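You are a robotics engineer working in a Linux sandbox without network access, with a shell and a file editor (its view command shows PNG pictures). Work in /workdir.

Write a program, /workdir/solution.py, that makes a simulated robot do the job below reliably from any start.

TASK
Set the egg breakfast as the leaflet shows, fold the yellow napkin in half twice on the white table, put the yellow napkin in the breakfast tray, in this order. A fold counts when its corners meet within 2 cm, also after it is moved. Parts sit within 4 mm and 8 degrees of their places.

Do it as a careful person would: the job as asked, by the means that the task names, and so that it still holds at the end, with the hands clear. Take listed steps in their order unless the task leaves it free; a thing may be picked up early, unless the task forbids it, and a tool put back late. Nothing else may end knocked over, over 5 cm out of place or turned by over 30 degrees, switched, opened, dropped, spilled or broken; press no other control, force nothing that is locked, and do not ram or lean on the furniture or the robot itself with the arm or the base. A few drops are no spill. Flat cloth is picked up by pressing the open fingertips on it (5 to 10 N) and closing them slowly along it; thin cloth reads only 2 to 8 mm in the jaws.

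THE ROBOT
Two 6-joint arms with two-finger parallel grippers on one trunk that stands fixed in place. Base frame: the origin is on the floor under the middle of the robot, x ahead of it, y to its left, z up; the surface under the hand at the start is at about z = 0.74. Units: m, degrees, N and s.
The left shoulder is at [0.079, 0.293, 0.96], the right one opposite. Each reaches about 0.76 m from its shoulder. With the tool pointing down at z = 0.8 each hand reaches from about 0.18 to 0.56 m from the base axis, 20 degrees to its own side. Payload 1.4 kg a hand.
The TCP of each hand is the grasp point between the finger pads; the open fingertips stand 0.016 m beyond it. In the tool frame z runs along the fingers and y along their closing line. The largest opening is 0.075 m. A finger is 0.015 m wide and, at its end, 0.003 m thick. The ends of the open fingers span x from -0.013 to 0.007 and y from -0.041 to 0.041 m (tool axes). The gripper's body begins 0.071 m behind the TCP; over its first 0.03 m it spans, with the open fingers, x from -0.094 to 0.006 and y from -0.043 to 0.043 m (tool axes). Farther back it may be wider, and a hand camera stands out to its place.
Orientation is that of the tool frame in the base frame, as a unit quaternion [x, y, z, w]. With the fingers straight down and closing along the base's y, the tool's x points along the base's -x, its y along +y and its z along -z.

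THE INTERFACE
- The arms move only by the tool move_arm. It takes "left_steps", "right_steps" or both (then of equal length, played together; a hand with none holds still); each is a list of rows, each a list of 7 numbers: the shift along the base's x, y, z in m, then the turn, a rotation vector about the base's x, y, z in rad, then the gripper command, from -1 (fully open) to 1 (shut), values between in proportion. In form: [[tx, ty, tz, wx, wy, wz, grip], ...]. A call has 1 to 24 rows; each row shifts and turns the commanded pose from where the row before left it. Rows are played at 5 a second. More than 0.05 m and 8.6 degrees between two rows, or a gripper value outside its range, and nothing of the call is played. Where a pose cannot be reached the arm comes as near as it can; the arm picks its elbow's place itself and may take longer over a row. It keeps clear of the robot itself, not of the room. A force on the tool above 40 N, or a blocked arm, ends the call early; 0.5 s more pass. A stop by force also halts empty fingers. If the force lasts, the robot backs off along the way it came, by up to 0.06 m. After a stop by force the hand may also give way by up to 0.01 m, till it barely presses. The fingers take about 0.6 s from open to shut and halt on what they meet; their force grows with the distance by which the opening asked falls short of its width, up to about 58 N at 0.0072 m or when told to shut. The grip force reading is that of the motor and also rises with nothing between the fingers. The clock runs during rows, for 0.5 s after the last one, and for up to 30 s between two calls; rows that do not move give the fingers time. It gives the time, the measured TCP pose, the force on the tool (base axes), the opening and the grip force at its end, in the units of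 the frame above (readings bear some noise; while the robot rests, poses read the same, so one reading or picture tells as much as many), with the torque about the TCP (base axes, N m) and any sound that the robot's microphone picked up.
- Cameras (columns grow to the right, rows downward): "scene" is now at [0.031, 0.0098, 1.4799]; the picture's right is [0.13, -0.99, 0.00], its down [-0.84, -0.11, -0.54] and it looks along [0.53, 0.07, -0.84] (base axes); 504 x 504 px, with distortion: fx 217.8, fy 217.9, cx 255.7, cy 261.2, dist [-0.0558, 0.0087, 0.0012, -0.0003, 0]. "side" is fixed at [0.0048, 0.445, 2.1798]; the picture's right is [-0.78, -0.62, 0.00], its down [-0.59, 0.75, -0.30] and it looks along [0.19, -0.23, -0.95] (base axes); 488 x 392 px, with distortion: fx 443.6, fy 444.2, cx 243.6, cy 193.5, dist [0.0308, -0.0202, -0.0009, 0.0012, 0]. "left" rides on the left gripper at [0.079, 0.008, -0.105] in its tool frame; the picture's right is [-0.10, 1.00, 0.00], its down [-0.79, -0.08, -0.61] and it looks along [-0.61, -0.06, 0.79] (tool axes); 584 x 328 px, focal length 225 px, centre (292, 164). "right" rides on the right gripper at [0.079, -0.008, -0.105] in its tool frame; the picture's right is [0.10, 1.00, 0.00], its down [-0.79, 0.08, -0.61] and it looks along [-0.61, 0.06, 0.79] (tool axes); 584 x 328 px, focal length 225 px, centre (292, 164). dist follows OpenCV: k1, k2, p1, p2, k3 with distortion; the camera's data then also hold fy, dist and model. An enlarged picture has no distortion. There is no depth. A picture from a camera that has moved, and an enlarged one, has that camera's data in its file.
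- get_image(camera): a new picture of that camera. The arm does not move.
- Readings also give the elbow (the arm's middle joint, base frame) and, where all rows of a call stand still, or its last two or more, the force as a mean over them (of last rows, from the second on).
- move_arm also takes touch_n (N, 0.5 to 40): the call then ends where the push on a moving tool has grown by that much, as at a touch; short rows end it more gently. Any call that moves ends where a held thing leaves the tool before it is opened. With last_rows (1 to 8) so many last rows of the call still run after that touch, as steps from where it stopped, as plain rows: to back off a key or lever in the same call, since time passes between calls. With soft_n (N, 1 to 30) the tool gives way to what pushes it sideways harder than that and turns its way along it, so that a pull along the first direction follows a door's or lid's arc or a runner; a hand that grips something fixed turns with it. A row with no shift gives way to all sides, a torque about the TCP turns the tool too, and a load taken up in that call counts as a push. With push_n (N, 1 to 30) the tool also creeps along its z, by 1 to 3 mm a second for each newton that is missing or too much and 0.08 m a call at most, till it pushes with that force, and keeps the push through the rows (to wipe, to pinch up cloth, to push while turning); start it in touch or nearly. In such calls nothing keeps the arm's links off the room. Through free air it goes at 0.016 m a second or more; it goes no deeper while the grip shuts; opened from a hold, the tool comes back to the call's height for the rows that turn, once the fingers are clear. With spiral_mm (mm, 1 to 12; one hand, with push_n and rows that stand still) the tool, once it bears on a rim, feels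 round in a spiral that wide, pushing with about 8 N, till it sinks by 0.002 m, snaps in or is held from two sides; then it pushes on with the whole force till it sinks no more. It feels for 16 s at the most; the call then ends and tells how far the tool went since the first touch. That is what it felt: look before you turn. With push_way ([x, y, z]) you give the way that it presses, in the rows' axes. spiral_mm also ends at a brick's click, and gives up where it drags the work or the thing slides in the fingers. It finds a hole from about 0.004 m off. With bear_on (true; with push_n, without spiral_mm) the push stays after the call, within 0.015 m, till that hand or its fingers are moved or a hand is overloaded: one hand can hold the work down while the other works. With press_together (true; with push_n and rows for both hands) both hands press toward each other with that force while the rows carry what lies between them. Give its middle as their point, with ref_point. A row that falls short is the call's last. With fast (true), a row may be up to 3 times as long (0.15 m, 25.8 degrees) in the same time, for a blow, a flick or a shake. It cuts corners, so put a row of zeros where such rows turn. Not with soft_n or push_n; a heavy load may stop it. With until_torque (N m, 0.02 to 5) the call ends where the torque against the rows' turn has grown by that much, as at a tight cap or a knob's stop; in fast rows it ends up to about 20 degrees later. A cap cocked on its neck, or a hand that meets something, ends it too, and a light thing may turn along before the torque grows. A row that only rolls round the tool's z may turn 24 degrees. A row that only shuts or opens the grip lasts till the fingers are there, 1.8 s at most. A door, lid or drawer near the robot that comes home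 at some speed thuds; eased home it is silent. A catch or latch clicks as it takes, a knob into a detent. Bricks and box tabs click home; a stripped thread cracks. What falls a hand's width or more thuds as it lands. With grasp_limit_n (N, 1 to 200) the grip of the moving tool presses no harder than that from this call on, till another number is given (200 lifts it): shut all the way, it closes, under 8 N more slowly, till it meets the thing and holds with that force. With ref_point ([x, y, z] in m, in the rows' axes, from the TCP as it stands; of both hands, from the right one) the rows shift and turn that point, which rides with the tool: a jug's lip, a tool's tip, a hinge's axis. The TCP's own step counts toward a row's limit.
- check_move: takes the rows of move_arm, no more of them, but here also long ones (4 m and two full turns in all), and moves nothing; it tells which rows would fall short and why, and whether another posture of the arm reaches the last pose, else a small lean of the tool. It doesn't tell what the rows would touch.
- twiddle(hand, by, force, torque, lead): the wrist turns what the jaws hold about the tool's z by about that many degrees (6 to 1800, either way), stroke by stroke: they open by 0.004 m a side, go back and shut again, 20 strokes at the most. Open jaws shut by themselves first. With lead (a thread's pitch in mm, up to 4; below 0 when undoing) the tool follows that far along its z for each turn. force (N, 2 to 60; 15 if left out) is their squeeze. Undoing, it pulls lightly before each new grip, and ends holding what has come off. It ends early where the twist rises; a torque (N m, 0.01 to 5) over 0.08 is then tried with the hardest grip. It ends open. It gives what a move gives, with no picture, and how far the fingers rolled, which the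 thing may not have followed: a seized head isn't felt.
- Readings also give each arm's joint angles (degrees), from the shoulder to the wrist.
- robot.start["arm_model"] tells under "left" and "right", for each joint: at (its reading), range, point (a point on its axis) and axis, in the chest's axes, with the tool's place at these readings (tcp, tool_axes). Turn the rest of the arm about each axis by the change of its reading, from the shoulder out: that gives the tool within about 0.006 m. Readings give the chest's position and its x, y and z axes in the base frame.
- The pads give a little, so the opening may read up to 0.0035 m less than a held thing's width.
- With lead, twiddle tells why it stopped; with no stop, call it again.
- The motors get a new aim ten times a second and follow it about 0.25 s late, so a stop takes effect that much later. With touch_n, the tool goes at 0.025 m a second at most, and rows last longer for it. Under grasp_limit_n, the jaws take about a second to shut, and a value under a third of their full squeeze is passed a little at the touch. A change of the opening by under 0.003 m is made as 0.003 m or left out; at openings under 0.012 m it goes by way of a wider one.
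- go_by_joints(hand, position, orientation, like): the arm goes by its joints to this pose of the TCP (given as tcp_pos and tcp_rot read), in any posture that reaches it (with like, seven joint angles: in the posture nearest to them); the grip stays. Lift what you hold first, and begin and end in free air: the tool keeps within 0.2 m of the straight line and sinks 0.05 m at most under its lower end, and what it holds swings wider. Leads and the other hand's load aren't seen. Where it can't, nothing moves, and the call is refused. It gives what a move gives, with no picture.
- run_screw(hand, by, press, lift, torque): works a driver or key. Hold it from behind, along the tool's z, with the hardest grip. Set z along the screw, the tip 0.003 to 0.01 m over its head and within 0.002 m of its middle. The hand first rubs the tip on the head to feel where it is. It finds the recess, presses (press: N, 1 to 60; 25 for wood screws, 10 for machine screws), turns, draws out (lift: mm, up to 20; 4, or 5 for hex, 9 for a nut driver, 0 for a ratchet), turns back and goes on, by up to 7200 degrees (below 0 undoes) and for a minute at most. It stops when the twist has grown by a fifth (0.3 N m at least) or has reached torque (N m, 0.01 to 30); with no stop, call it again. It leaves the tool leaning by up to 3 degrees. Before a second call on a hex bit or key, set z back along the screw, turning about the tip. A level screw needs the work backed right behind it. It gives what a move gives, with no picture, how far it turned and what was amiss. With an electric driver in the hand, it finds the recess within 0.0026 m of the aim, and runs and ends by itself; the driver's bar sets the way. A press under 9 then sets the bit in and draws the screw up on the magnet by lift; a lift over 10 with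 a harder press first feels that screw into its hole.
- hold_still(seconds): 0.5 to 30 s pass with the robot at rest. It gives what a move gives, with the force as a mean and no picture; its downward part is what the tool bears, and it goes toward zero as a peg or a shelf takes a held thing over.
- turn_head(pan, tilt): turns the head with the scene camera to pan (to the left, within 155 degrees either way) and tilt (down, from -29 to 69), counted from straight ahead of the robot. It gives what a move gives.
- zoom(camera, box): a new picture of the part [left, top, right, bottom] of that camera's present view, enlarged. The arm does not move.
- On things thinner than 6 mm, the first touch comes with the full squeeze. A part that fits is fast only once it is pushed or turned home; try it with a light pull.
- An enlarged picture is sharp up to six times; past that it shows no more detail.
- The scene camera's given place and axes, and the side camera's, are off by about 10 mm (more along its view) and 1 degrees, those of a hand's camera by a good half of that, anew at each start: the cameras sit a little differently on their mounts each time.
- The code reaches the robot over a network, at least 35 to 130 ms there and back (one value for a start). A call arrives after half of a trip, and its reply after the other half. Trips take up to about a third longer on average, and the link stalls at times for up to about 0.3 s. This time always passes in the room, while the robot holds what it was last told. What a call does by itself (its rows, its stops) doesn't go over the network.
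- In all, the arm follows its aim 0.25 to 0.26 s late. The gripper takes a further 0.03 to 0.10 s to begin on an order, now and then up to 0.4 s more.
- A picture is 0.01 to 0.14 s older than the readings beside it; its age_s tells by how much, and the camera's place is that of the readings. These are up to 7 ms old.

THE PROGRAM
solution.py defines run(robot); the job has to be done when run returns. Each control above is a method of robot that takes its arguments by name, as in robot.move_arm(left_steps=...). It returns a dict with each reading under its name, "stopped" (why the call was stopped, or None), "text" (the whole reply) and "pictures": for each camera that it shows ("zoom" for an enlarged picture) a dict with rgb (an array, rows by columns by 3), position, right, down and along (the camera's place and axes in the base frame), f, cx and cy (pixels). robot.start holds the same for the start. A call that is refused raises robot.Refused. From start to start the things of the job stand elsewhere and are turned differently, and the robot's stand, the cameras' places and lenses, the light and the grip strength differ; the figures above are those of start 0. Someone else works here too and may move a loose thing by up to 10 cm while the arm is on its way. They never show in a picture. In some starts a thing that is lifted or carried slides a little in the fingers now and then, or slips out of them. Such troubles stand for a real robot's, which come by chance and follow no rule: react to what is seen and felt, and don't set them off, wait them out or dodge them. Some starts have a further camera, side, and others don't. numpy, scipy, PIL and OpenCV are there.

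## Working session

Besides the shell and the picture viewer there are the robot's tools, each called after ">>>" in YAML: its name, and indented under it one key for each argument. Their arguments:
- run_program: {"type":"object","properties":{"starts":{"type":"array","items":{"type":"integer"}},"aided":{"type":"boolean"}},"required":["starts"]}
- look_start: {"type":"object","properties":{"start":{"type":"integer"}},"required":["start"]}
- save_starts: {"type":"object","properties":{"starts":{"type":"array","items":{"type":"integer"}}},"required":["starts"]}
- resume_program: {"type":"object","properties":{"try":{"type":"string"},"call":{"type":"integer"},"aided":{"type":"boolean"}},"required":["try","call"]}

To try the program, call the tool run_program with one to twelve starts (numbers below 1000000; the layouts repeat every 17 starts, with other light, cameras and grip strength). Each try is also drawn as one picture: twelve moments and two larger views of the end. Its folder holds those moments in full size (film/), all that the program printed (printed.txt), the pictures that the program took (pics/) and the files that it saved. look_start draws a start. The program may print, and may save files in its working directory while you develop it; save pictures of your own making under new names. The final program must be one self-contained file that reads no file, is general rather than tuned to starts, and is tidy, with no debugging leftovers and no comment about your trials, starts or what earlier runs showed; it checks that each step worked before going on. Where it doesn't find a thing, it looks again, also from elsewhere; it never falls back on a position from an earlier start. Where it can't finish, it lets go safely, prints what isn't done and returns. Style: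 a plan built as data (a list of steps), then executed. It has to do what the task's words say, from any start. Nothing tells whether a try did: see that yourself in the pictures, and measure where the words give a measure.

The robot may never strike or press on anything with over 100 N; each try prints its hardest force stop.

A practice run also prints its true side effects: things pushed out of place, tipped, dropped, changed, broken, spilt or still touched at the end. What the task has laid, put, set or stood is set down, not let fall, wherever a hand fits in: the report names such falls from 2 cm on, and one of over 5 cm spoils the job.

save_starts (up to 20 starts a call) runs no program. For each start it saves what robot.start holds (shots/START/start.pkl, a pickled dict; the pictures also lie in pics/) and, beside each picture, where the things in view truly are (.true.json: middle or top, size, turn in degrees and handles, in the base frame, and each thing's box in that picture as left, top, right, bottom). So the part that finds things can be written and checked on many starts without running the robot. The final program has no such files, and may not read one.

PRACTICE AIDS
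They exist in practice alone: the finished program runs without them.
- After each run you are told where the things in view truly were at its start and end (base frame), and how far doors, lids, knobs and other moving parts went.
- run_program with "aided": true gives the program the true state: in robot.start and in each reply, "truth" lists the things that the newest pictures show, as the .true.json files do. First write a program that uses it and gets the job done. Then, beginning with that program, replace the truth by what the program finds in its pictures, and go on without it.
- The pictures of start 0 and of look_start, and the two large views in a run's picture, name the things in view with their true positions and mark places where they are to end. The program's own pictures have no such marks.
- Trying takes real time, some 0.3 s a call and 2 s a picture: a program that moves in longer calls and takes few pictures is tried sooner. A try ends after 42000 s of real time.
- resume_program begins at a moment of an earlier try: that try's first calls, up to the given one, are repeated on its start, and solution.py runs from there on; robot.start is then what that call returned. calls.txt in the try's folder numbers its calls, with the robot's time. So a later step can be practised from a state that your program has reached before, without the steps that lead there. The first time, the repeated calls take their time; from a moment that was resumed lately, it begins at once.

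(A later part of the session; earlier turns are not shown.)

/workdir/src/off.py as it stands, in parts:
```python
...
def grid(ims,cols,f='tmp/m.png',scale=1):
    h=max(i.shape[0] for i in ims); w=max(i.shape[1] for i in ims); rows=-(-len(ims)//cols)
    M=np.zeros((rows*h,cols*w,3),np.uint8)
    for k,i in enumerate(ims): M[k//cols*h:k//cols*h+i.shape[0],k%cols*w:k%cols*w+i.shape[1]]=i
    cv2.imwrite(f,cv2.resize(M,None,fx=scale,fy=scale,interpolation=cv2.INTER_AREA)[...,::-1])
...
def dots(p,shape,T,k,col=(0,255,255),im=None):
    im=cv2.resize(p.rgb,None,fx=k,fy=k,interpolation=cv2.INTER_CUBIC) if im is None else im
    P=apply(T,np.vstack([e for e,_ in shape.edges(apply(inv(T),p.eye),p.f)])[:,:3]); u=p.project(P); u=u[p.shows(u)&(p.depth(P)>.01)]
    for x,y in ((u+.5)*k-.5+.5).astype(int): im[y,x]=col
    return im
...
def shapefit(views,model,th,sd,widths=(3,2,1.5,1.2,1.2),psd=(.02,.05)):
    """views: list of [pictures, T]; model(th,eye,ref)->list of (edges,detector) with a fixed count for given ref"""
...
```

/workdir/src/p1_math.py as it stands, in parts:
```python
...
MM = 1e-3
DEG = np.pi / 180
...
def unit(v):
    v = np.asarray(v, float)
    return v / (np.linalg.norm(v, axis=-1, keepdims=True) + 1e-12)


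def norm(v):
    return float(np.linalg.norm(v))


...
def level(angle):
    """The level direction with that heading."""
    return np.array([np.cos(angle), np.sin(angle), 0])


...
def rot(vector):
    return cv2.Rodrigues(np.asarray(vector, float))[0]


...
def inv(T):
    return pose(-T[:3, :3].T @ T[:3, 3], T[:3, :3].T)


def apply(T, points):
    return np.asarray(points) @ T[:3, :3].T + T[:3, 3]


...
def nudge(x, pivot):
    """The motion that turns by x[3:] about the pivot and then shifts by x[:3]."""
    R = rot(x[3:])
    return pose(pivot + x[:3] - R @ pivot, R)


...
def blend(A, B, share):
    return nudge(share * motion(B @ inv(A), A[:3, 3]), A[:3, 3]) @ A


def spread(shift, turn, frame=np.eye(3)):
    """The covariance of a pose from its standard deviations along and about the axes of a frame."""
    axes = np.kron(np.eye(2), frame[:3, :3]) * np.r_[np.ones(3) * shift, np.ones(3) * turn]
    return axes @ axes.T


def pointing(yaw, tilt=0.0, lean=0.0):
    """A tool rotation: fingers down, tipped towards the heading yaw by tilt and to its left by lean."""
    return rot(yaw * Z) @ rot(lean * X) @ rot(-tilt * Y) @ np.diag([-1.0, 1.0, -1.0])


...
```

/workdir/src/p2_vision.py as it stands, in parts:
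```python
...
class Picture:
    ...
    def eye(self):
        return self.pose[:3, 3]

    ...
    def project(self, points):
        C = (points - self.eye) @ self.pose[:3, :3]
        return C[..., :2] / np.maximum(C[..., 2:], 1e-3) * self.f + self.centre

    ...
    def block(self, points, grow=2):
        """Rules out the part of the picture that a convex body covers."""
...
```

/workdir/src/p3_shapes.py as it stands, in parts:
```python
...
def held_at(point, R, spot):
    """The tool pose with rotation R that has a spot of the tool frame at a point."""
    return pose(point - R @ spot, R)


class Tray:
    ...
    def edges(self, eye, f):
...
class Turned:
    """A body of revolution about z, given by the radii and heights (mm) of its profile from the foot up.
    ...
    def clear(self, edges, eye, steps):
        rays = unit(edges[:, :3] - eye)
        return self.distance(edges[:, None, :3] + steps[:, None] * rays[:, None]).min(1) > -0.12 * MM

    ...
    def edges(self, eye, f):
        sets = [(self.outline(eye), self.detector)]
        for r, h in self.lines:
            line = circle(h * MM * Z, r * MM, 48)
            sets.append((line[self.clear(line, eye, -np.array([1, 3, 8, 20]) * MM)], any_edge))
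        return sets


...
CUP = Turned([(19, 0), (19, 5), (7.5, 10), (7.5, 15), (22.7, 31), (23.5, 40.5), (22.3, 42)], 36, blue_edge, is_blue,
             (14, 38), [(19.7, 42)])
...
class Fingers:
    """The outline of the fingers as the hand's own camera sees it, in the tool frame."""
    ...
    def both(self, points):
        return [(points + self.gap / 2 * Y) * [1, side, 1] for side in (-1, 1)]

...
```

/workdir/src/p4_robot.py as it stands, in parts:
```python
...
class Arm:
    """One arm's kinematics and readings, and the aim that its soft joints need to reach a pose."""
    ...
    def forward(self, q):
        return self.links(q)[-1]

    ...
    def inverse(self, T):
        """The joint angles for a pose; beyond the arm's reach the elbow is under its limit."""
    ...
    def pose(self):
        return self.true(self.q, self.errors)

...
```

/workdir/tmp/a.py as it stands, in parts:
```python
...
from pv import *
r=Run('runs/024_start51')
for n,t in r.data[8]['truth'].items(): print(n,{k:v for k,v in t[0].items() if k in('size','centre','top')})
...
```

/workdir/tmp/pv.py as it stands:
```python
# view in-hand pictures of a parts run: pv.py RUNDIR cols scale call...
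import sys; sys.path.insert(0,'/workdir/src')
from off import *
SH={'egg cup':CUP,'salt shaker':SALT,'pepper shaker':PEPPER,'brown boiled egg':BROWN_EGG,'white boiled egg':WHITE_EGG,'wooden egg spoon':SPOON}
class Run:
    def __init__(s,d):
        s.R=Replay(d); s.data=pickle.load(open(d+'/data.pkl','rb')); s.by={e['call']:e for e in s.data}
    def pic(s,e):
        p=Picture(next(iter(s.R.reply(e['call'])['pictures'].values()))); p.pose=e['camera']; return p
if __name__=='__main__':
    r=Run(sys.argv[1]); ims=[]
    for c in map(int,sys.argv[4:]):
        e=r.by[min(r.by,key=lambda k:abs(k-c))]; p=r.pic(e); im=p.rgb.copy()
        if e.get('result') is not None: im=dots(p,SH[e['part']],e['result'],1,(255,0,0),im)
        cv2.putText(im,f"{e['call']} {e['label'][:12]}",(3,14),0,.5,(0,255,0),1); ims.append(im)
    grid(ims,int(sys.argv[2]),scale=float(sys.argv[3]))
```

View /workdir/tmp/m.png

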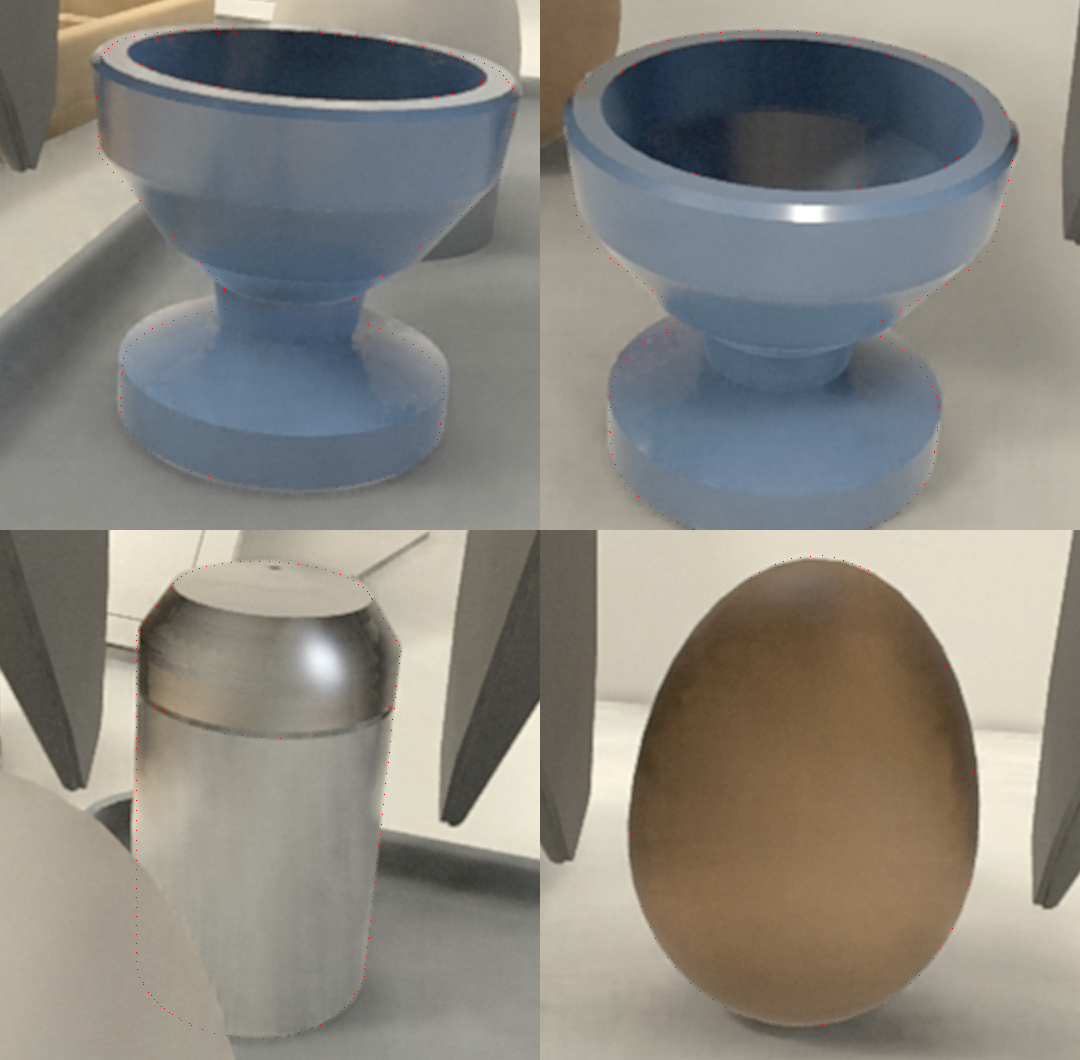

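```bash
cd /workdir && cat > tmp/sf.py <<'E'
import sys; sys.path.insert(0,'/workdir/tmp')
from pv import *
RUNS=[Run('runs/024_start51'),Run('runs/024_start59')]
def views_of(names,shape):
    out=[]
    for r in RUNS:
        for e in r.data:
            if e.get('part') in names and e['label'].startswith(('inspect','follow')) and e.get('result') is not None and e['hand']:
                t=min(e['truth'][e['part']],key=lambda t:norm(np.array(t['centre'])-apply(e['result'],shape.middle)))
                seated=any(n==e['part'] and s for n,T,s in e['parts'] if T is not None and norm(T[:3,3]-e['result'][:3,3])<.01)
                if t['tilt']>1 or seated or t['centre'][2]>.79: continue
                p=r.pic(e); F=Fingers(e['gap'])
                for part in F.both(F.HULL)+F.both(F.ROOT): p.block(apply(e['tool'],part),3*p.f/225)
                for n,T,s in e['parts']:
                    if T is not None and norm(T[:3,3]-e['result'][:3,3])>.02 and norm(T[:3,3]-p.eye)<norm(e['result'][:3,3]-p.eye): p.block(apply(T,SH[n].surface),8)
                out.append([[p],pose(apply(e['result'],shape.middle)-shape.middle),spread(.02,np.array([.6,.6,.1])*DEG),np.array(t['centre']),e])
    return out
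def modeller(make):
    cache={}
    def model(th,eye,ref):
        key=(ref.tobytes(),eye.tobytes())
        if key not in cache:
            s=make(ref); sets=s.edges(eye,1); A=np.c_[s.r,s.h]; ed=sets[0][0]; P=np.c_[np.hypot(ed[:,0],ed[:,1]),ed[:,2]]
            D=np.diff(A,axis=0); w=np.clip(((P[:,None]-A[:-1])*D).sum(2)/(D**2).sum(1),0,1); d=np.linalg.norm(A[:-1]+w[...,None]*D-P[:,None],axis=2); k=d.argmin(1)
            cache.clear(); cache[key]=sets,k,w[np.arange(len(k)),k],s
        sets,k,w,s0=cache[key]; s=make(th); A=np.c_[s.r,s.h]; Q=A[k]*(1-w[:,None])+A[k+1]*w[:,None]; ed=sets[0][0].copy()
        ed[:,:2]=unit(ed[:,:2])*Q[:,:1]; ed[:,2]=Q[:,1]; out=[(ed,any_edge)]
        for (l,_),(r,h) in zip(sets[1:],s.lines):
            l=l.copy(); l[:,:2]=unit(l[:,:2])*r*MM; l[:,2]=h*MM; out.append((l,any_edge))
        return out
    return model
def report(V,shape):
    for v in V:
        e=apply(v[1],shape.middle)-v[3]; ray=unit(v[3]-v[0][0].eye); print(v[4]['call'],mm_(e),'ray',mm_(e@ray),'dist',int(1e3*norm(v[3]-v[0][0].eye)),end=' | ')
    print()
def mm_(v): return np.round(np.asarray(v)*1e3,1).tolist()
def cup(t): return Turned([(t[0],0),(t[0],t[1]),(t[2],t[3]),(t[2],t[4]),(t[5],t[6]),(t[7],t[8]),(t[9],t[10]),(t[11],t[12])],36,any_edge,is_blue,(14,38),[(t[13],t[12])])
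def shaker(t): return Turned([(t[0],0),(t[1],t[2]),(t[1],t[3]),(t[4],t[5]),(0.1,t[5])],36,any_edge,is_pale,(10,36),[(t[1],t[6]),(t[4],t[5])])
class Egg2(Egg):
    def __init__(s,t):
        a=np.linspace(-np.pi/2,np.pi/2,61); u=np.sin(a); r=np.cos(a)*(1-t[2]*.01*u+t[3]*.01*u*u+t[4]*.01*u**3)
        Turned.__init__(s,np.c_[t[0]*r/r.max(),t[1]/2*(1+u)],24.5,any_edge,is_brown,(26,52))
if __name__=='__main__':
  for what in sys.argv[1:]:
    names,make,th,sd={'cup':(['egg cup'],cup,[19,6,7.5,9.5,16,17,24,22.4,32,23.5,40.7,22.3,42,19.5],[.3,1,1,1,1,1,.3,1,1,.05,.5,.5,.15,1]),
      'shaker':(['salt shaker','pepper shaker'],shaker,[15.5,16,.7,49,12,56,42],[.3,.05,.3,2,1,.5,2]),
      'egg':(['brown boiled egg','white boiled egg'],Egg2,[21,57,15,0,0],[.05,.5,10,10,10])}[what]
    V=views_of(names,make(np.array(th,float))); print(what,len(V)); th=shapefit(V,modeller(make),th,sd,(4,3,2,1.5,1.2,1.2)); report(V,make(th))
    grid([dots(v[0][0],make(th),v[1],1,(255,0,0)) for v in V[:12]],3,f'tmp/{what}.png',.8)
E
time python3 tmp/sf.py cup shaker egg
```

```text
cup 20
rms px 0.555 
 th [19.21  6.49  8.49  8.63 15.73 15.32 21.6  22.46 31.35 23.66 40.17 19.91 41.64 19.87] 
 sd [0.04 0.02 0.03 0.99 0.05 0.06 0.07 0.04 0.07 0.04 0.07 0.05 0.08 0.04]
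17 [-0.4, 1.5, -1.0] ray 0.4 dist 189 | 19 [-0.6, 1.7, -0.0] ray -0.3 dist 149 | 21 [-0.3, 1.3, 0.2] ray -0.1 dist 145 | 23 [-0.2, 1.4, 1.0] ray -0.2 dist 144 | 65 [-2.3, -3.6, 0.3] ray -1.1 dist 202 | 67 [-2.2, -2.8, 0.4] ray -1.6 dist 158 | 69 [-2.2, -2.7, 0.2] ray -1.5 dist 150 | 71 [-1.6, -2.8, 0.3] ray -1.1 dist 151 | 114 [-1.8, -2.7, -1.5] ray -1.1 dist 201 | 116 [-3.3, -3.7, -0.3] ray -3.8 dist 157 | 118 [-3.4, -2.8, -0.6] ray -3.5 dist 152 | 120 [-3.2, -2.9, -0.0] ray -3.6 dist 151 | 18 [-6.0, -1.9, -1.3] ray -5.1 dist 179 | 20 [-6.9, 0.2, -0.1] ray -6.7 dist 141 | 22 [-7.3, -0.3, 0.2] ray -7.2 dist 143 | 24 [-6.0, 0.1, 1.2] ray -6.2 dist 146 | 66 [-6.2, -2.1, 0.5] ray -5.1 dist 188 | 68 [-5.5, -2.8, 0.6] ray -5.2 dist 155 | 70 [-5.7, -1.7, 0.8] ray -5.5 dist 143 | 72 [-5.2, -1.5, 1.2] ray -5.3 dist 148 | 
shaker 20
rms px 0.673 
 th [15.9  16.04  0.14 48.4  12.02 54.67 42.24] 
 sd [0.05 0.05 0.03 0.15 0.04 0.16 0.13]
208 [-3.5, -2.5, -1.0] ray -2.6 dist 195 | 210 [-3.7, -2.3, -0.7] ray -3.3 dist 158 | 212 [-3.5, -2.3, -0.9] ray -3.2 dist 151 | 214 [-3.0, -2.2, -0.6] ray -3.0 dist 152 | 288 [-3.3, -2.9, -1.5] ray -1.9 dist 195 | 290 [-3.6, -2.0, -0.9] ray -3.1 dist 159 | 292 [-3.7, -2.1, -0.8] ray -3.4 dist 152 | 294 [-3.3, -1.8, -0.4] ray -3.2 dist 154 | 126 [-9.0, -0.8, -1.3] ray -7.0 dist 185 | 128 [-6.9, -0.2, -0.9] ray -6.1 dist 156 | 130 [-7.1, -0.4, -0.1] ray -6.7 dist 144 | 132 [-6.2, -0.5, 1.1] ray -6.2 dist 147 | 178 [-6.7, -1.7, -1.9] ray -4.6 dist 183 | 180 [-6.7, -0.3, -1.1] ray -5.5 dist 155 | 182 [-6.8, -0.5, -1.0] ray -5.9 dist 145 | 184 [-6.1, -0.5, 0.3] ray -5.7 dist 145 | 225 [-8.4, -0.8, -0.5] ray -5.4 dist 181 | 227 [-9.6, -4.2, -0.8] ray -8.0 dist 152 | 229 [-9.5, -5.1, -0.8] ray -8.8 dist 147 | 231 [-8.9, -4.8, -0.0] ray -8.4 dist 150 | 
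egg 11
rms px 0.481 
 th [21.01 56.5  11.16  0.03  7.19] 
 sd [0.05 0.14 0.19 0.35 0.64]
392 [-8.4, -2.5, 3.4] ray -8.6 dist 189 | 394 [-8.0, -2.4, 2.5] ray -8.3 dist 154 | 396 [-7.7, -2.5, 2.2] ray -7.9 dist 151 | 442 [-8.6, -3.1, 5.6] ray -10.6 dist 197 | 444 [-7.5, -2.2, 3.0] ray -8.3 dist 160 | 446 [-7.7, -2.2, 2.7] ray -8.4 dist 154 | 448 [-7.1, -2.0, 4.0] ray -8.3 dist 160 | 389 [-11.8, -2.1, 4.6] ray -12.2 dist 191 | 391 [-9.1, -0.8, 1.6] ray -8.8 dist 151 | 393 [-9.8, -1.1, 1.3] ray -9.5 dist 145 | 395 [-9.0, -1.1, 1.4] ray -8.9 dist 147 | 
real	0m8.778s
user	0m8.622s
sys	0m0.257s
```

```bash
cd /workdir && cat > tmp/a.py <<'E'
import sys; sys.path.insert(0,'/workdir/tmp')
from sf import *
th=[19,6.3,8.4,9,15.7,15.3,21.6,22.3,31.3,23.5,40.6,22.2,42,19.7]; sd=[.2,1,1,.3,1,1,.3,1,1,.03,.2,.2,.1,1]
V=views_of(['egg cup'],cup(np.array(th))); V=[v for v in V if v[4]['call'] not in (114,116,118,120)]
th=shapefit(V,modeller(cup),th,sd,(2,1.5,1.2,1.,1.,1.)); report(V,cup(th))
ims=[]
for v in [V[i] for i in (0,3,4,7,11,15)]:
    p=v[0][0]; p.rgb=(255*(p.rgb/p.rgb.max())**.6).astype(np.uint8); im=dots(p,cup(th),v[1],2,(255,0,0)); u=(2*p.project(apply(v[1],CUP.middle))).astype(int)
    im=np.pad(im,((300,300),(300,300),(0,0))); ims.append(im[u[1]+50:u[1]+550,u[0]+60:u[0]+540][::-1,::-1])
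grid(ims,3)
E
python3 tmp/a.py
```

```text
rms px 0.455 
 th [19.1   6.47  8.5   9.04 15.82 15.16 21.38 22.41 31.27 23.58 40.52 22.81 41.43 19.8 ] 
 sd [0.02 0.02 0.03 0.3  0.05 0.06 0.07 0.03 0.05 0.03 0.05 0.03 0.05 0.02]
17 [-1.2, 1.4, -0.6] ray -0.5 dist 189 | 19 [-1.3, 1.6, 0.2] ray -1.0 dist 149 | 21 [-1.0, 1.2, 0.3] ray -0.9 dist 145 | 23 [-0.8, 1.3, 1.2] ray -1.0 dist 144 | 65 [-2.6, -3.5, 0.5] ray -1.5 dist 202 | 67 [-2.9, -2.7, 0.8] ray -2.4 dist 158 | 69 [-2.7, -2.5, 0.6] ray -2.2 dist 150 | 71 [-2.2, -2.6, 0.7] ray -1.8 dist 151 | 18 [-6.7, -2.1, -1.0] ray -5.8 dist 179 | 20 [-7.6, 0.2, 0.1] ray -7.3 dist 141 | 22 [-8.0, -0.3, 0.3] ray -7.9 dist 143 | 24 [-6.8, 0.1, 1.3] ray -6.9 dist 146 | 66 [-6.7, -2.1, 0.8] ray -5.6 dist 188 | 68 [-6.2, -2.9, 1.0] ray -6.1 dist 155 | 70 [-6.3, -1.7, 1.2] ray -6.2 dist 143 | 72 [-5.9, -1.5, 1.6] ray -6.0 dist 148 | 
```

View /workdir/tmp/m.png

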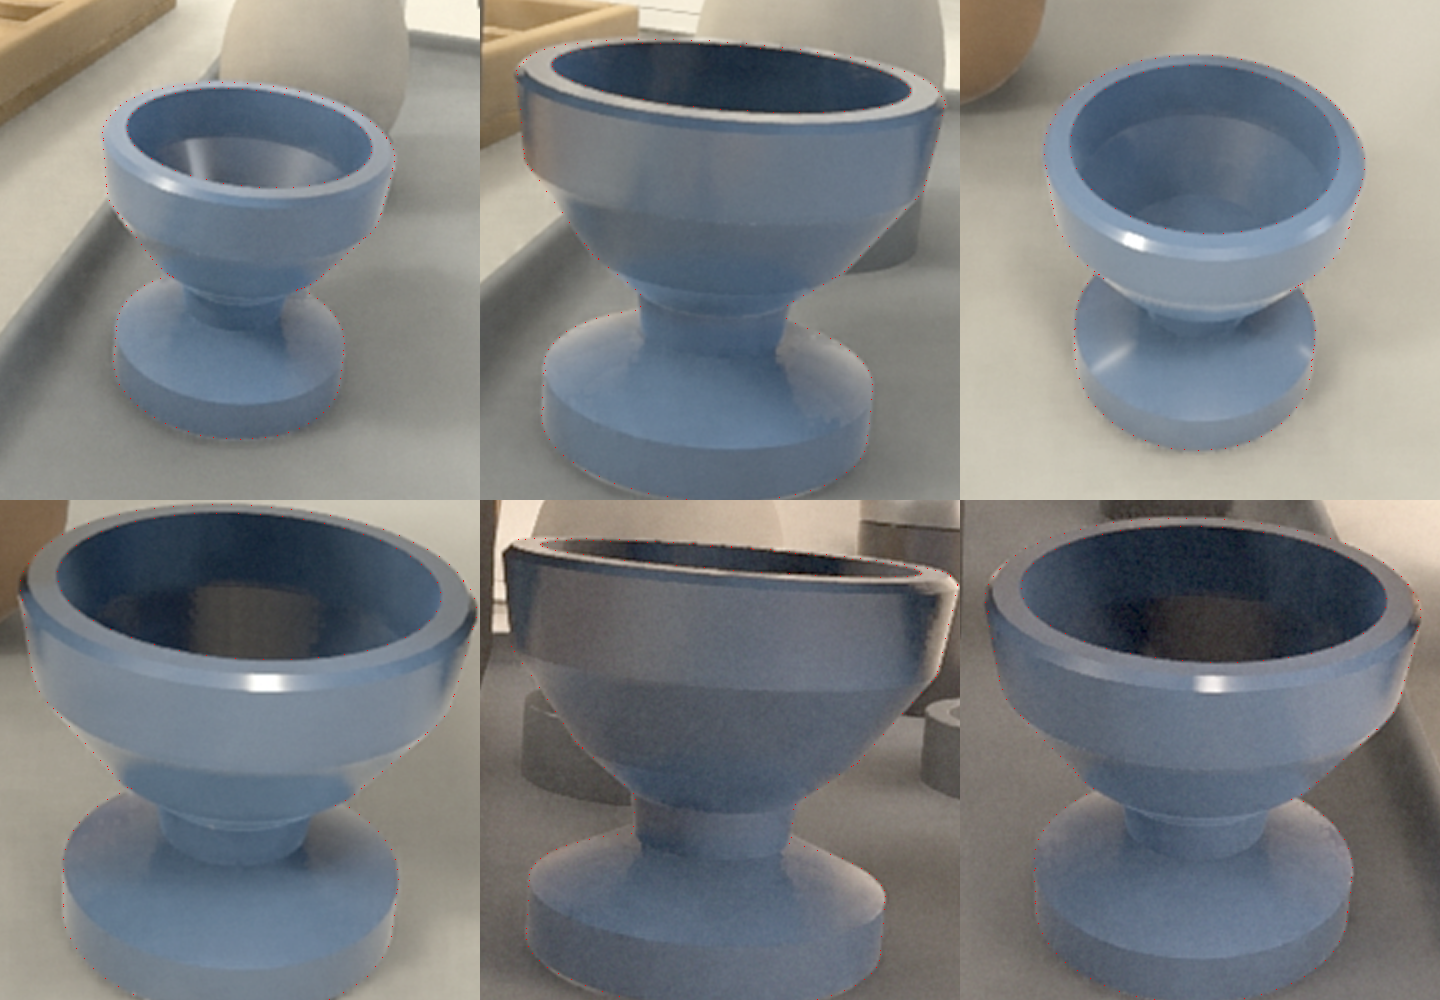

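```bash
cd /workdir && cat > lab/peg.py <<'E'
import sys; sys.path.insert(0,'/workdir/src')
from off import *
import mujoco
class A(Arm):
    def __init__(s): s.base=np.zeros(3)+[0,0,.96]; s.errors=np.zeros(15); s.way=np.zeros(6); s.sign=-1
arm=A(); KP=np.array([80,80,80,10,10,10.]); KD=[5,5,5,1.5,1.5,1.5]
def build(kind,rng,radius,mu,fr):
    r={'cup':19,'shaker':16}[kind]*MM; R=r+.7*MM; n=16
    ring=''.join(f'<geom type="box" size=".002 {(R+.004)*np.tan(np.pi/n)} .003" pos="{(R+.002)*np.cos(a)} {(R+.002)*np.sin(a)} .009" euler="0 0 {a}" mass=".001"/>' for a in np.arange(n)*2*np.pi/n+rng.uniform(0,1))
    part={'cup':'<geom type="cylinder" size=".019 .0032" pos="0 0 .0032" mass=".02"/><geom type="cylinder" size=".023 .005" pos="0 0 .036" mass=".03"/>','shaker':'<geom type="cylinder" size=".016 .028" pos="0 0 .028" mass=".06"/>'}[kind]
    J=lambda i,ax:f'<joint name="j{i}" axis="{ax}" frictionloss="{fr[i]*KP[i]}" armature="{.03 if i<3 else .003}" solreffriction=".004 1" solimpfriction=".99 .999 .001"/>'
    I=lambda m,p:f'<inertial mass="{m}" pos="{p}" diaginertia=".002 .002 .002"/>'
    pad=lambda s:f'<body gravcomp="1"><joint name="f{s}" type="slide" axis="0 {s} 0" damping="40" armature=".3"/><geom type="box" size=".008 .002 .012" pos="0 {s*.002} .004" mass=".03" friction="1.2 .004" condim="4" priority="1"/></body>'
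    return mujoco.MjModel.from_xml_string(f'''<mujoco><compiler angle="radian"/><option timestep=".002" integrator="implicitfast" cone="elliptic" impratio="5"/>
    <default><geom friction="{mu}" solref=".005 1" solimp=".95 .99 .0005"/></default><worldbody>
    <body pos="0 0 .96" gravcomp="1">{J(0,"0 0 1")}{I(.3,"0 0 0")}<body pos=".02 0 0" gravcomp="1">{J(1,"0 1 0")}{I(1.4,"0 0 .13")}<body pos="0 0 .264" euler="0 {-np.pi/2} 0" gravcomp="1">{J(2,"0 1 0")}{I(1,".12 0 .05")}
    <body pos=".245 0 .06" gravcomp="1">{J(3,"0 1 0")}{I(.45,".05 0 .03")}<body pos=".074 0 0" gravcomp="1">{J(4,"0 0 1")}{I(.35,".02 0 0")}<body gravcomp="1">{J(5,"1 0 0")}{I(.6,".08 0 0")}
    <body pos=".1664 0 -.044" euler="0 {np.pi/2} 0" gravcomp="1">{I(.01,"0 0 0")}{pad(1)}{pad(-1)}</body></body></body></body></body></body></body>
    <body name="tray" pos="{radius} 0 .74"><joint type="slide" axis="1 0 0" frictionloss="3.5" solreffriction=".004 1" solimpfriction=".99 .999 .001"/><joint type="slide" axis="0 1 0" frictionloss="2" solreffriction=".004 1" solimpfriction=".99 .999 .001"/><geom type="box" size=".1 .1 .003" pos="0 0 .003" mass=".3"/>{ring}</body>
    <body name="part"><freejoint/>{part}</body></worldbody><contact/><equality><joint joint1="f1" joint2="f-1"/></equality><actuator>'''+''.join(f'<position joint="j{i}" kp="{KP[i]}" kv="{KD[i]}"/>' for i in range(6))+'<position joint="f1" kp="16000" forcerange="-50 50"/></actuator></mujoco>')
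def trial(kind,strategy,seed,err=1.3,verbose=False):
    rng=np.random.default_rng(seed); radius=rng.uniform(.5,.63); mu=rng.uniform(.4,1); fr=Arm.FRICTION*rng.uniform(.7,1.3,6); m=build(kind,rng,radius,mu,fr); d=mujoco.MjData(m)
    tilt=(20+(radius-.5)*150+rng.uniform(0,6))*DEG; hold=held_at(.036*Z,pointing(0,tilt),.008*Z); seat=pose([radius,0,.746]); r={'cup':19,'shaker':16}[kind]*MM
    off=nudge(np.r_[rng.normal(0,err*MM,3),rng.normal(0,1*DEG,3)],seat[:3,3]); lag=fr+Arm.FRICTION*rng.normal(0,.15,6)
    keys=strategy(r); P=[off@seat@k for k,_ in keys]; q=arm.inverse(P[0]@hold); w={'cup':.023,'shaker':.016}[kind]
    d.qpos[:6]=q; d.ctrl[:6]=q; d.qpos[6:8]=w-.0001; d.ctrl[6]=w-.004; d.qpos[10:13]=P[0][:3,3]; d.qpos[13:17]=np.roll(Rotation.from_matrix(P[0][:3,:3]).as_quat(),1); mujoco.mj_step(m,d,100)
    way=np.zeros(6); cmd=q.copy()
    def show(l):
        if verbose: R=d.xmat[-1].reshape(3,3); print(l,((d.xpos[-1]-d.xpos[-2]-.006*Z)*1e3).round(1),(R[:2,2]/DEG).round(1),'tray',(d.qpos[8:10]*1e3).round(1))
    for k in range(1,len(P)):
        n=keys[k][1]
        for s in np.arange(1,n+1)/n:
            g=arm.inverse(blend(P[k-1],P[k],s)@hold); way=np.where(np.abs(g-q)>.04*DEG,np.sign(g-q),way); q=np.where(np.abs(g-q)>.04*DEG,g,q); new=q+way*lag
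            for u in (.25,.5,.75,1): d.ctrl[:6]=cmd+u*(new-cmd); mujoco.mj_step(m,d,25)
            cmd=new
        show(k)
    mujoco.mj_step(m,d,200); show('rest'); z=d.xpos[-1][2]-.746
    for u in np.linspace(-.003,.004,10): d.ctrl[6]=w+u; mujoco.mj_step(m,d,25)
    mujoco.mj_step(m,d,300); show('open'); return d.xpos[-1][2]-.746<.001 and d.xmat[-1][8]>.998,z,norm(d.qpos[8:10])
def lean(r,way,angle,back,z,side=0):
    "part pose with its low edge towards `way`, that edge `back` mm short of the wall and z mm over the floor"
    return pose((MM*.7-back*MM)*way+z*MM*Z+side*MM*np.cross(Z,way))@nudge(np.r_[0,0,0,angle*DEG*np.cross(Z,way)],r*way)
def straight(r): return [(pose(.012*Z),0),(pose(-.003*Z),5)]
def trick(way,angle,back,over,z1,z2,z3,end=0,over2=None):
    return lambda r:[(lean(r,way,angle,back,12),0),(lean(r,way,angle,back,z1),4),(lean(r,way,angle,-over,z2),4),(lean(r,way,end,-(over if over2 is None else over2),z3),6)]
def score(name,st,n=24,err=1.3):
    out=[]
    for kind in ('cup','shaker'):
        R=np.array([trial(kind,st,s,err) for s in range(n)]); out.append(f'{kind} {int(R[:,0].sum())}/{n} tray {R[:,2].mean()*1e3:.1f} fails {np.flatnonzero(R[:,0]==0)[:6].tolist()}')
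    print(name,*out,flush=True)
if __name__=='__main__':
    t=time.time(); score('straight',straight,12); print(time.time()-t)
    for nm,way in (('out',X),('in',-X),('side',Y)): score(nm,trick(way,11,6,3,0,-1,-3),12)
E
python3 lab/peg.py
```

```text
straight cup 7/12 tray 0.2 fails [2, 3, 5, 10, 11] shaker 5/12 tray 0.2 fails [1, 3, 4, 5, 7, 10]
3.029461145401001
out cup 10/12 tray 0.1 fails [5, 7] shaker 12/12 tray 0.4 fails []
in cup 4/12 tray 0.2 fails [1, 2, 3, 4, 5, 6] shaker 6/12 tray 0.2 fails [1, 2, 3, 5, 8, 11]
side cup 9/12 tray 0.2 fails [0, 5, 8] shaker 7/12 tray 0.2 fails [0, 4, 5, 6, 11]
```

```bash
cd /workdir && cat > lab/peg2.py <<'E'
import sys; sys.path.insert(0,'/workdir/lab')
from peg import *
for s in (5,7): trial('cup',trick(X,11,6,3,0,-1,-3),s,verbose=True)
for a in [(11,6,3,-2,-3,-4),(11,6,5,-2,-3,-4),(11,7,6,-3,-4,-5),(15,7,4,-2,-3,-4),(8,7,4,-2,-3,-4),(11,7,4,-2,-3,-4,5),(11,7,4,-2,-3,-4,11),(11,7,4,-2,-3,-5,-3),(11,7,4,-2,-3,-6,0,0),(6,7,4,-2,-3,-4,6)]:
    score(a,trick(X,*a),30,1.6)
E
time python3 lab/peg2.py
```

```text
1 [-6.6 -3.   8.5] [13.2 -1.9] tray [ 0. -0.]
2 [-5.3 -2.6  9.3] [19.2 -2.1] tray [ 0.1 -0. ]
3 [-4.9 -1.4  7.7] [13.7 -2. ] tray [ 0.2 -0.1]
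rest [-3.3 -0.4  6.4] [14.2 -2.1] tray [ 0.2 -0.1]
open [-3.7  0.5  5.1] [15.2 -2.1] tray [ 0.2 -0.1]
1 [-6.8 -0.7  6.2] [12.3  1. ] tray [0. 0.]
2 [-0.2 -0.4  5.1] [15.1  1. ] tray [ 0.1 -0. ]
3 [-5.6 -0.8  5.9] [9.  1.1] tray [0.1 0. ]
rest [-4.9 -0.7  5.9] [11.1  1.1] tray [0.1 0. ]
open [-1.6 -0.   3.8] [11.5  0.1] tray [0.1 0. ]
(11, 6, 3, -2, -3, -4) cup 18/30 tray 0.2 fails [5, 7, 8, 12, 13, 15] shaker 23/30 tray 0.4 fails [8, 12, 15, 17, 19, 28]
(11, 6, 5, -2, -3, -4) cup 21/30 tray 0.4 fails [12, 13, 14, 15, 17, 18] shaker 24/30 tray 0.6 fails [8, 12, 14, 17, 19, 29]
(11, 7, 6, -3, -4, -5) cup 21/30 tray 0.5 fails [12, 13, 14, 15, 17, 18] shaker 25/30 tray 0.9 fails [12, 14, 17, 19, 29]
(15, 7, 4, -2, -3, -4) cup 10/30 tray 0.3 fails [0, 1, 4, 5, 6, 7] shaker 9/30 tray 0.7 fails [1, 4, 5, 6, 7, 8]
(8, 7, 4, -2, -3, -4) cup 19/30 tray 0.3 fails [1, 5, 6, 9, 12, 15] shaker 19/30 tray 0.6 fails [1, 5, 7, 8, 12, 15]
(11, 7, 4, -2, -3, -4, 5) cup 14/30 tray 0.4 fails [1, 6, 7, 8, 12, 13] shaker 22/30 tray 0.6 fails [8, 12, 14, 15, 17, 19]
(11, 7, 4, -2, -3, -4, 11) cup 18/30 tray 0.4 fails [4, 8, 9, 12, 14, 15] shaker 20/30 tray 0.6 fails [8, 9, 12, 14, 15, 17]
(11, 7, 4, -2, -3, -5, -3) cup 16/30 tray 0.3 fails [1, 7, 8, 12, 13, 14] shaker 21/30 tray 0.9 fails [8, 12, 14, 15, 17, 18]
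(11, 7, 4, -2, -3, -6, 0, 0) cup 14/30 tray 0.3 fails [1, 6, 7, 8, 12, 13] shaker 21/30 tray 0.4 fails [8, 12, 14, 15, 17, 19]
(6, 7, 4, -2, -3, -4, 6) cup 15/30 tray 0.3 fails [1, 5, 6, 7, 8, 9] shaker 21/30 tray 0.7 fails [1, 7, 12, 15, 17, 18]
real	1m39.510s
user	1m39.379s
sys	0m0.208s
```

```bash
cd /workdir && cat > lab/peg3.py <<'E'
import sys; sys.path.insert(0,'/workdir/lab')
from peg import *
class Sim:
    def __init__(s,kind,seed,first,err=1.3,verbose=False):
        s.rng=rng=np.random.default_rng(seed); radius=rng.uniform(.5,.63); mu=rng.uniform(.4,1); s.fr=Arm.FRICTION*rng.uniform(.7,1.3,6); s.m=m=build(kind,rng,radius,mu,s.fr); s.d=d=mujoco.MjData(m); s.verbose=verbose
        tilt=(20+(radius-.5)*150+rng.uniform(0,6))*DEG; s.hold=held_at(.036*Z,pointing(0,tilt),.008*Z); s.seat=pose([radius,0,.746]); s.r={'cup':19,'shaker':16}[kind]*MM
        s.bias=nudge(np.r_[rng.normal(0,[.7*MM,.3*MM,.4*MM]),rng.normal(0,.7*DEG,3)],np.zeros(3))
        P=s.seat@nudge(np.r_[rng.normal(0,err*MM,3),rng.normal(0,1*DEG,3)],np.zeros(3))@first(s.r); s.goal=q=arm.inverse(P@s.hold); s.w=w={'cup':.023,'shaker':.016}[kind]
        d.qpos[:6]=q; d.ctrl[:6]=q; d.qpos[6:8]=w-.0001; d.ctrl[6]=w-.004; d.qpos[10:13]=P[:3,3]; d.qpos[13:17]=np.roll(Rotation.from_matrix(P[:3,:3]).as_quat(),1); mujoco.mj_step(m,d,100)
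        s.way=np.zeros(6); s.cmd=q.copy(); s.zero=np.zeros(6); s.calls=0
    def true(s): d=s.d; return pose(d.xpos[-1]-d.xpos[-2]-.006*Z,d.xmat[-1].reshape(3,3))
    def see(s): return s.true()@s.bias
    def show(s,l):
        if s.verbose: T=s.true(); print(l,(T[:3,3]*1e3).round(1),(T[:2,2]/DEG).round(1),'tray',(s.d.qpos[8:10]*1e3).round(1))
    def go(s,keys,label=''):
        "keys: (part pose in seat frame, rows, push force); starts from what is seen"
        s.calls+=1; a=s.see(); s.goal=s.d.qpos[:6].copy(); H=inv(s.seat@a)@arm.forward(s.goal); noise=Arm.FRICTION*s.rng.normal(0,.17,6); f0=np.zeros(3)
        for k in keys:
            b,n=k[:2]; f1=np.array(k[2],float) if len(k)>2 else np.zeros(3)
            for u in np.arange(1,n+1)/n:
                P=s.seat@blend(a,b,u); g=arm.inverse(P@H); mv=np.abs(g-s.goal)>.04*DEG; s.way=np.where(mv,np.sign(g-s.goal),s.way); s.goal=np.where(mv,g,s.goal)
                new=s.goal+s.way*s.fr+noise*(s.way!=0); f=f0+u*(f1-f0)
                if f.any():
                    t=np.array([(arm.forward(s.goal+e)@inv(H))[:3,3] for e in 1e-5*np.eye(7,6)]); new=new+(t[:6]-t[6])/1e-5@f/KP
                for v in (.25,.5,.75,1): s.d.ctrl[:6]=s.cmd+v*(new-s.cmd); mujoco.mj_step(s.m,s.d,25)
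                s.cmd=new
            a,f0=b,f1; s.show(label)
        mujoco.mj_step(s.m,s.d,200); s.show('rest')
    def release(s):
        z=s.true()[2,3]
        for u in np.linspace(-.003,.004,10): s.d.ctrl[6]=s.w+u; mujoco.mj_step(s.m,s.d,25)
        mujoco.mj_step(s.m,s.d,300); s.show('open'); T=s.true(); return T[2,3]<.001 and T[2,2]>.998,z,norm(s.d.qpos[8:10]),s.calls,s.d.time
def score(name,first,st,n=24,err=1.3):
    out=[]
    for kind in ('cup','shaker'):
        R=[]
        for k in range(n): s=Sim(kind,k,first,err); st(s); R.append(s.release())
        R=np.array(R); out.append(f'{kind} {int(R[:,0].sum())}/{n} tray {R[:,2].mean()*1e3:.1f} calls {R[:,3].mean():.1f} t {R[:,4].mean():.1f} fails {np.flatnonzero(R[:,0]==0)[:5].tolist()}')
    print(name,*out,flush=True)
above=lambda r:pose(.011*Z)
def tap(n):
    def st(s):
        for k in range(n):
            s.go([(pose(-.002*Z),5)])
            if s.see()[2,3]<.002: return
            if k<n-1: s.go([(pose(.010*Z),3)])
    return st
def stir(F,turns,per,down=-2,press=0):
    def st(s):
        n=turns*per; s.go([(pose(down*MM*Z),5)]+[(pose(down*MM*Z),1,F*(.3+.7*k/n)*level(2*np.pi*k/per)-press*Z) for k in range(n)]+[(pose(down*MM*Z),2)])
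    return st
def cone(a,turns,per,down=-1):
    def st(s):
        n=turns*per; s.go([(pose(down*MM*Z),5)]+[(pose(down*MM*Z,rot(a*DEG*min(1,(k+1)/2)*level(2*np.pi*k/per))),1) for k in range(n)]+[(pose(down*MM*Z),2)])
    return st
def wall(way,angle,dip,F,end=0,press=1):
    first=lambda r:lean(r,way,angle,6,10)
    def st(s):
        r=s.r; s.go([(lean(r,way,angle,6,6-dip),4)]); s.go([(lean(r,way,angle,0,6-dip),3),(lean(r,way,angle,0,6-dip),2,F*way),(lean(r,way,end,0,0),6,F*way),(lean(r,way,end,0,0),2,F*way-press*Z)])
    return first,st
if __name__=='__main__':
    score('tap1',above,tap(1),16); score('tap4',above,tap(4),16)
    for F in (2,4): score(f'stir{F}',above,stir(F,3,6),16)
    for a in (3,6): score(f'cone{a}',above,cone(a,2,8),16)
    for nm,way in (('out',X),('in',-X),('side',Y)): score(nm,*wall(way,12,2.5,2),16)
E
time python3 lab/peg3.py
```

```text
tap1 cup 7/16 tray 0.2 calls 1.0 t 2.7 fails [0, 1, 2, 5, 7] shaker 8/16 tray 0.3 calls 1.0 t 2.7 fails [0, 1, 2, 5, 7]
tap4 cup 14/16 tray 0.3 calls 3.2 t 5.4 fails [1, 7] shaker 12/16 tray 0.6 calls 3.6 t 5.8 fails [1, 2, 5, 7]
stir2 cup 14/16 tray 0.3 calls 1.0 t 6.7 fails [10, 13] shaker 12/16 tray 0.6 calls 1.0 t 6.7 fails [2, 7, 10, 13]
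stir4 cup 15/16 tray 5.6 calls 1.0 t 6.7 fails [10] shaker 14/16 tray 6.5 calls 1.0 t 6.7 fails [2, 10]
cone3 cup 15/16 tray 0.3 calls 1.0 t 6.3 fails [10] shaker 13/16 tray 0.6 calls 1.0 t 6.3 fails [5, 10, 13]
cone6 cup 11/16 tray 3.2 calls 1.0 t 6.3 fails [1, 5, 10, 13, 15] shaker 13/16 tray 4.2 calls 1.0 t 6.3 fails [5, 10, 13]
out cup 7/16 tray 0.1 calls 2.0 t 5.5 fails [0, 1, 2, 4, 5] shaker 12/16 tray 8.9 calls 2.0 t 5.5 fails [6, 7, 9, 14]
in cup 16/16 tray 0.2 calls 2.0 t 5.5 fails [] shaker 16/16 tray 0.3 calls 2.0 t 5.5 fails []
side cup 16/16 tray 3.3 calls 2.0 t 5.5 fails [] shaker 16/16 tray 3.3 calls 2.0 t 5.5 fails []
real	1m12.559s
user	1m12.330s
sys	0m0.182s
```

```bash
cd /workdir && cat > lab/peg4.py <<'E'
import sys; sys.path.insert(0,'/workdir/lab')
from peg3 import *
L=[('in 12 2.5 2',(-X,12,2.5,2)),('in 8 2.5 2',(-X,8,2.5,2)),('in 8 4 2',(-X,8,4,2)),('in 8 4 3.5',(-X,8,4,3.5)),('in 12 4 3',(-X,12,4,3)),('in 5 4 2.5',(-X,5,4,2.5)),('side 10 3 1.2',(Y,10,3,1.2)),('side 7 4 1.5',(Y,7,4,1.5))]
for nm,a in L[int(sys.argv[1])::2]: score(nm,*wall(*a),40,1.8)
E
(python3 lab/peg4.py 0 & python3 lab/peg4.py 1; wait)
```

```text
in 8 2.5 2 cup 40/40 tray 0.2 calls 2.0 t 5.5 fails [] shaker 40/40 tray 0.3 calls 2.0 t 5.5 fails []
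in 12 2.5 2 cup 40/40 tray 0.2 calls 2.0 t 5.5 fails [] shaker 40/40 tray 0.3 calls 2.0 t 5.5 fails []
in 8 4 2 cup 40/40 tray 0.2 calls 2.0 t 5.5 fails [] shaker 40/40 tray 0.3 calls 2.0 t 5.5 fails []
in 8 4 3.5 cup 40/40 tray 0.4 calls 2.0 t 5.5 fails [] shaker 40/40 tray 1.1 calls 2.0 t 5.5 fails []
in 12 4 3 cup 40/40 tray 0.3 calls 2.0 t 5.5 fails [] shaker 40/40 tray 0.7 calls 2.0 t 5.5 fails []
in 5 4 2.5 cup 39/40 tray 0.3 calls 2.0 t 5.5 fails [13] shaker 39/40 tray 0.5 calls 2.0 t 5.5 fails [13]
side 10 3 1.2 cup 39/40 tray 0.5 calls 2.0 t 5.5 fails [28] shaker 40/40 tray 0.5 calls 2.0 t 5.5 fails []
side 7 4 1.5 cup 37/40 tray 1.2 calls 2.0 t 5.5 fails [13, 16, 28] shaker 36/40 tray 1.4 calls 2.0 t 5.5 fails [10, 16, 28, 33]
```

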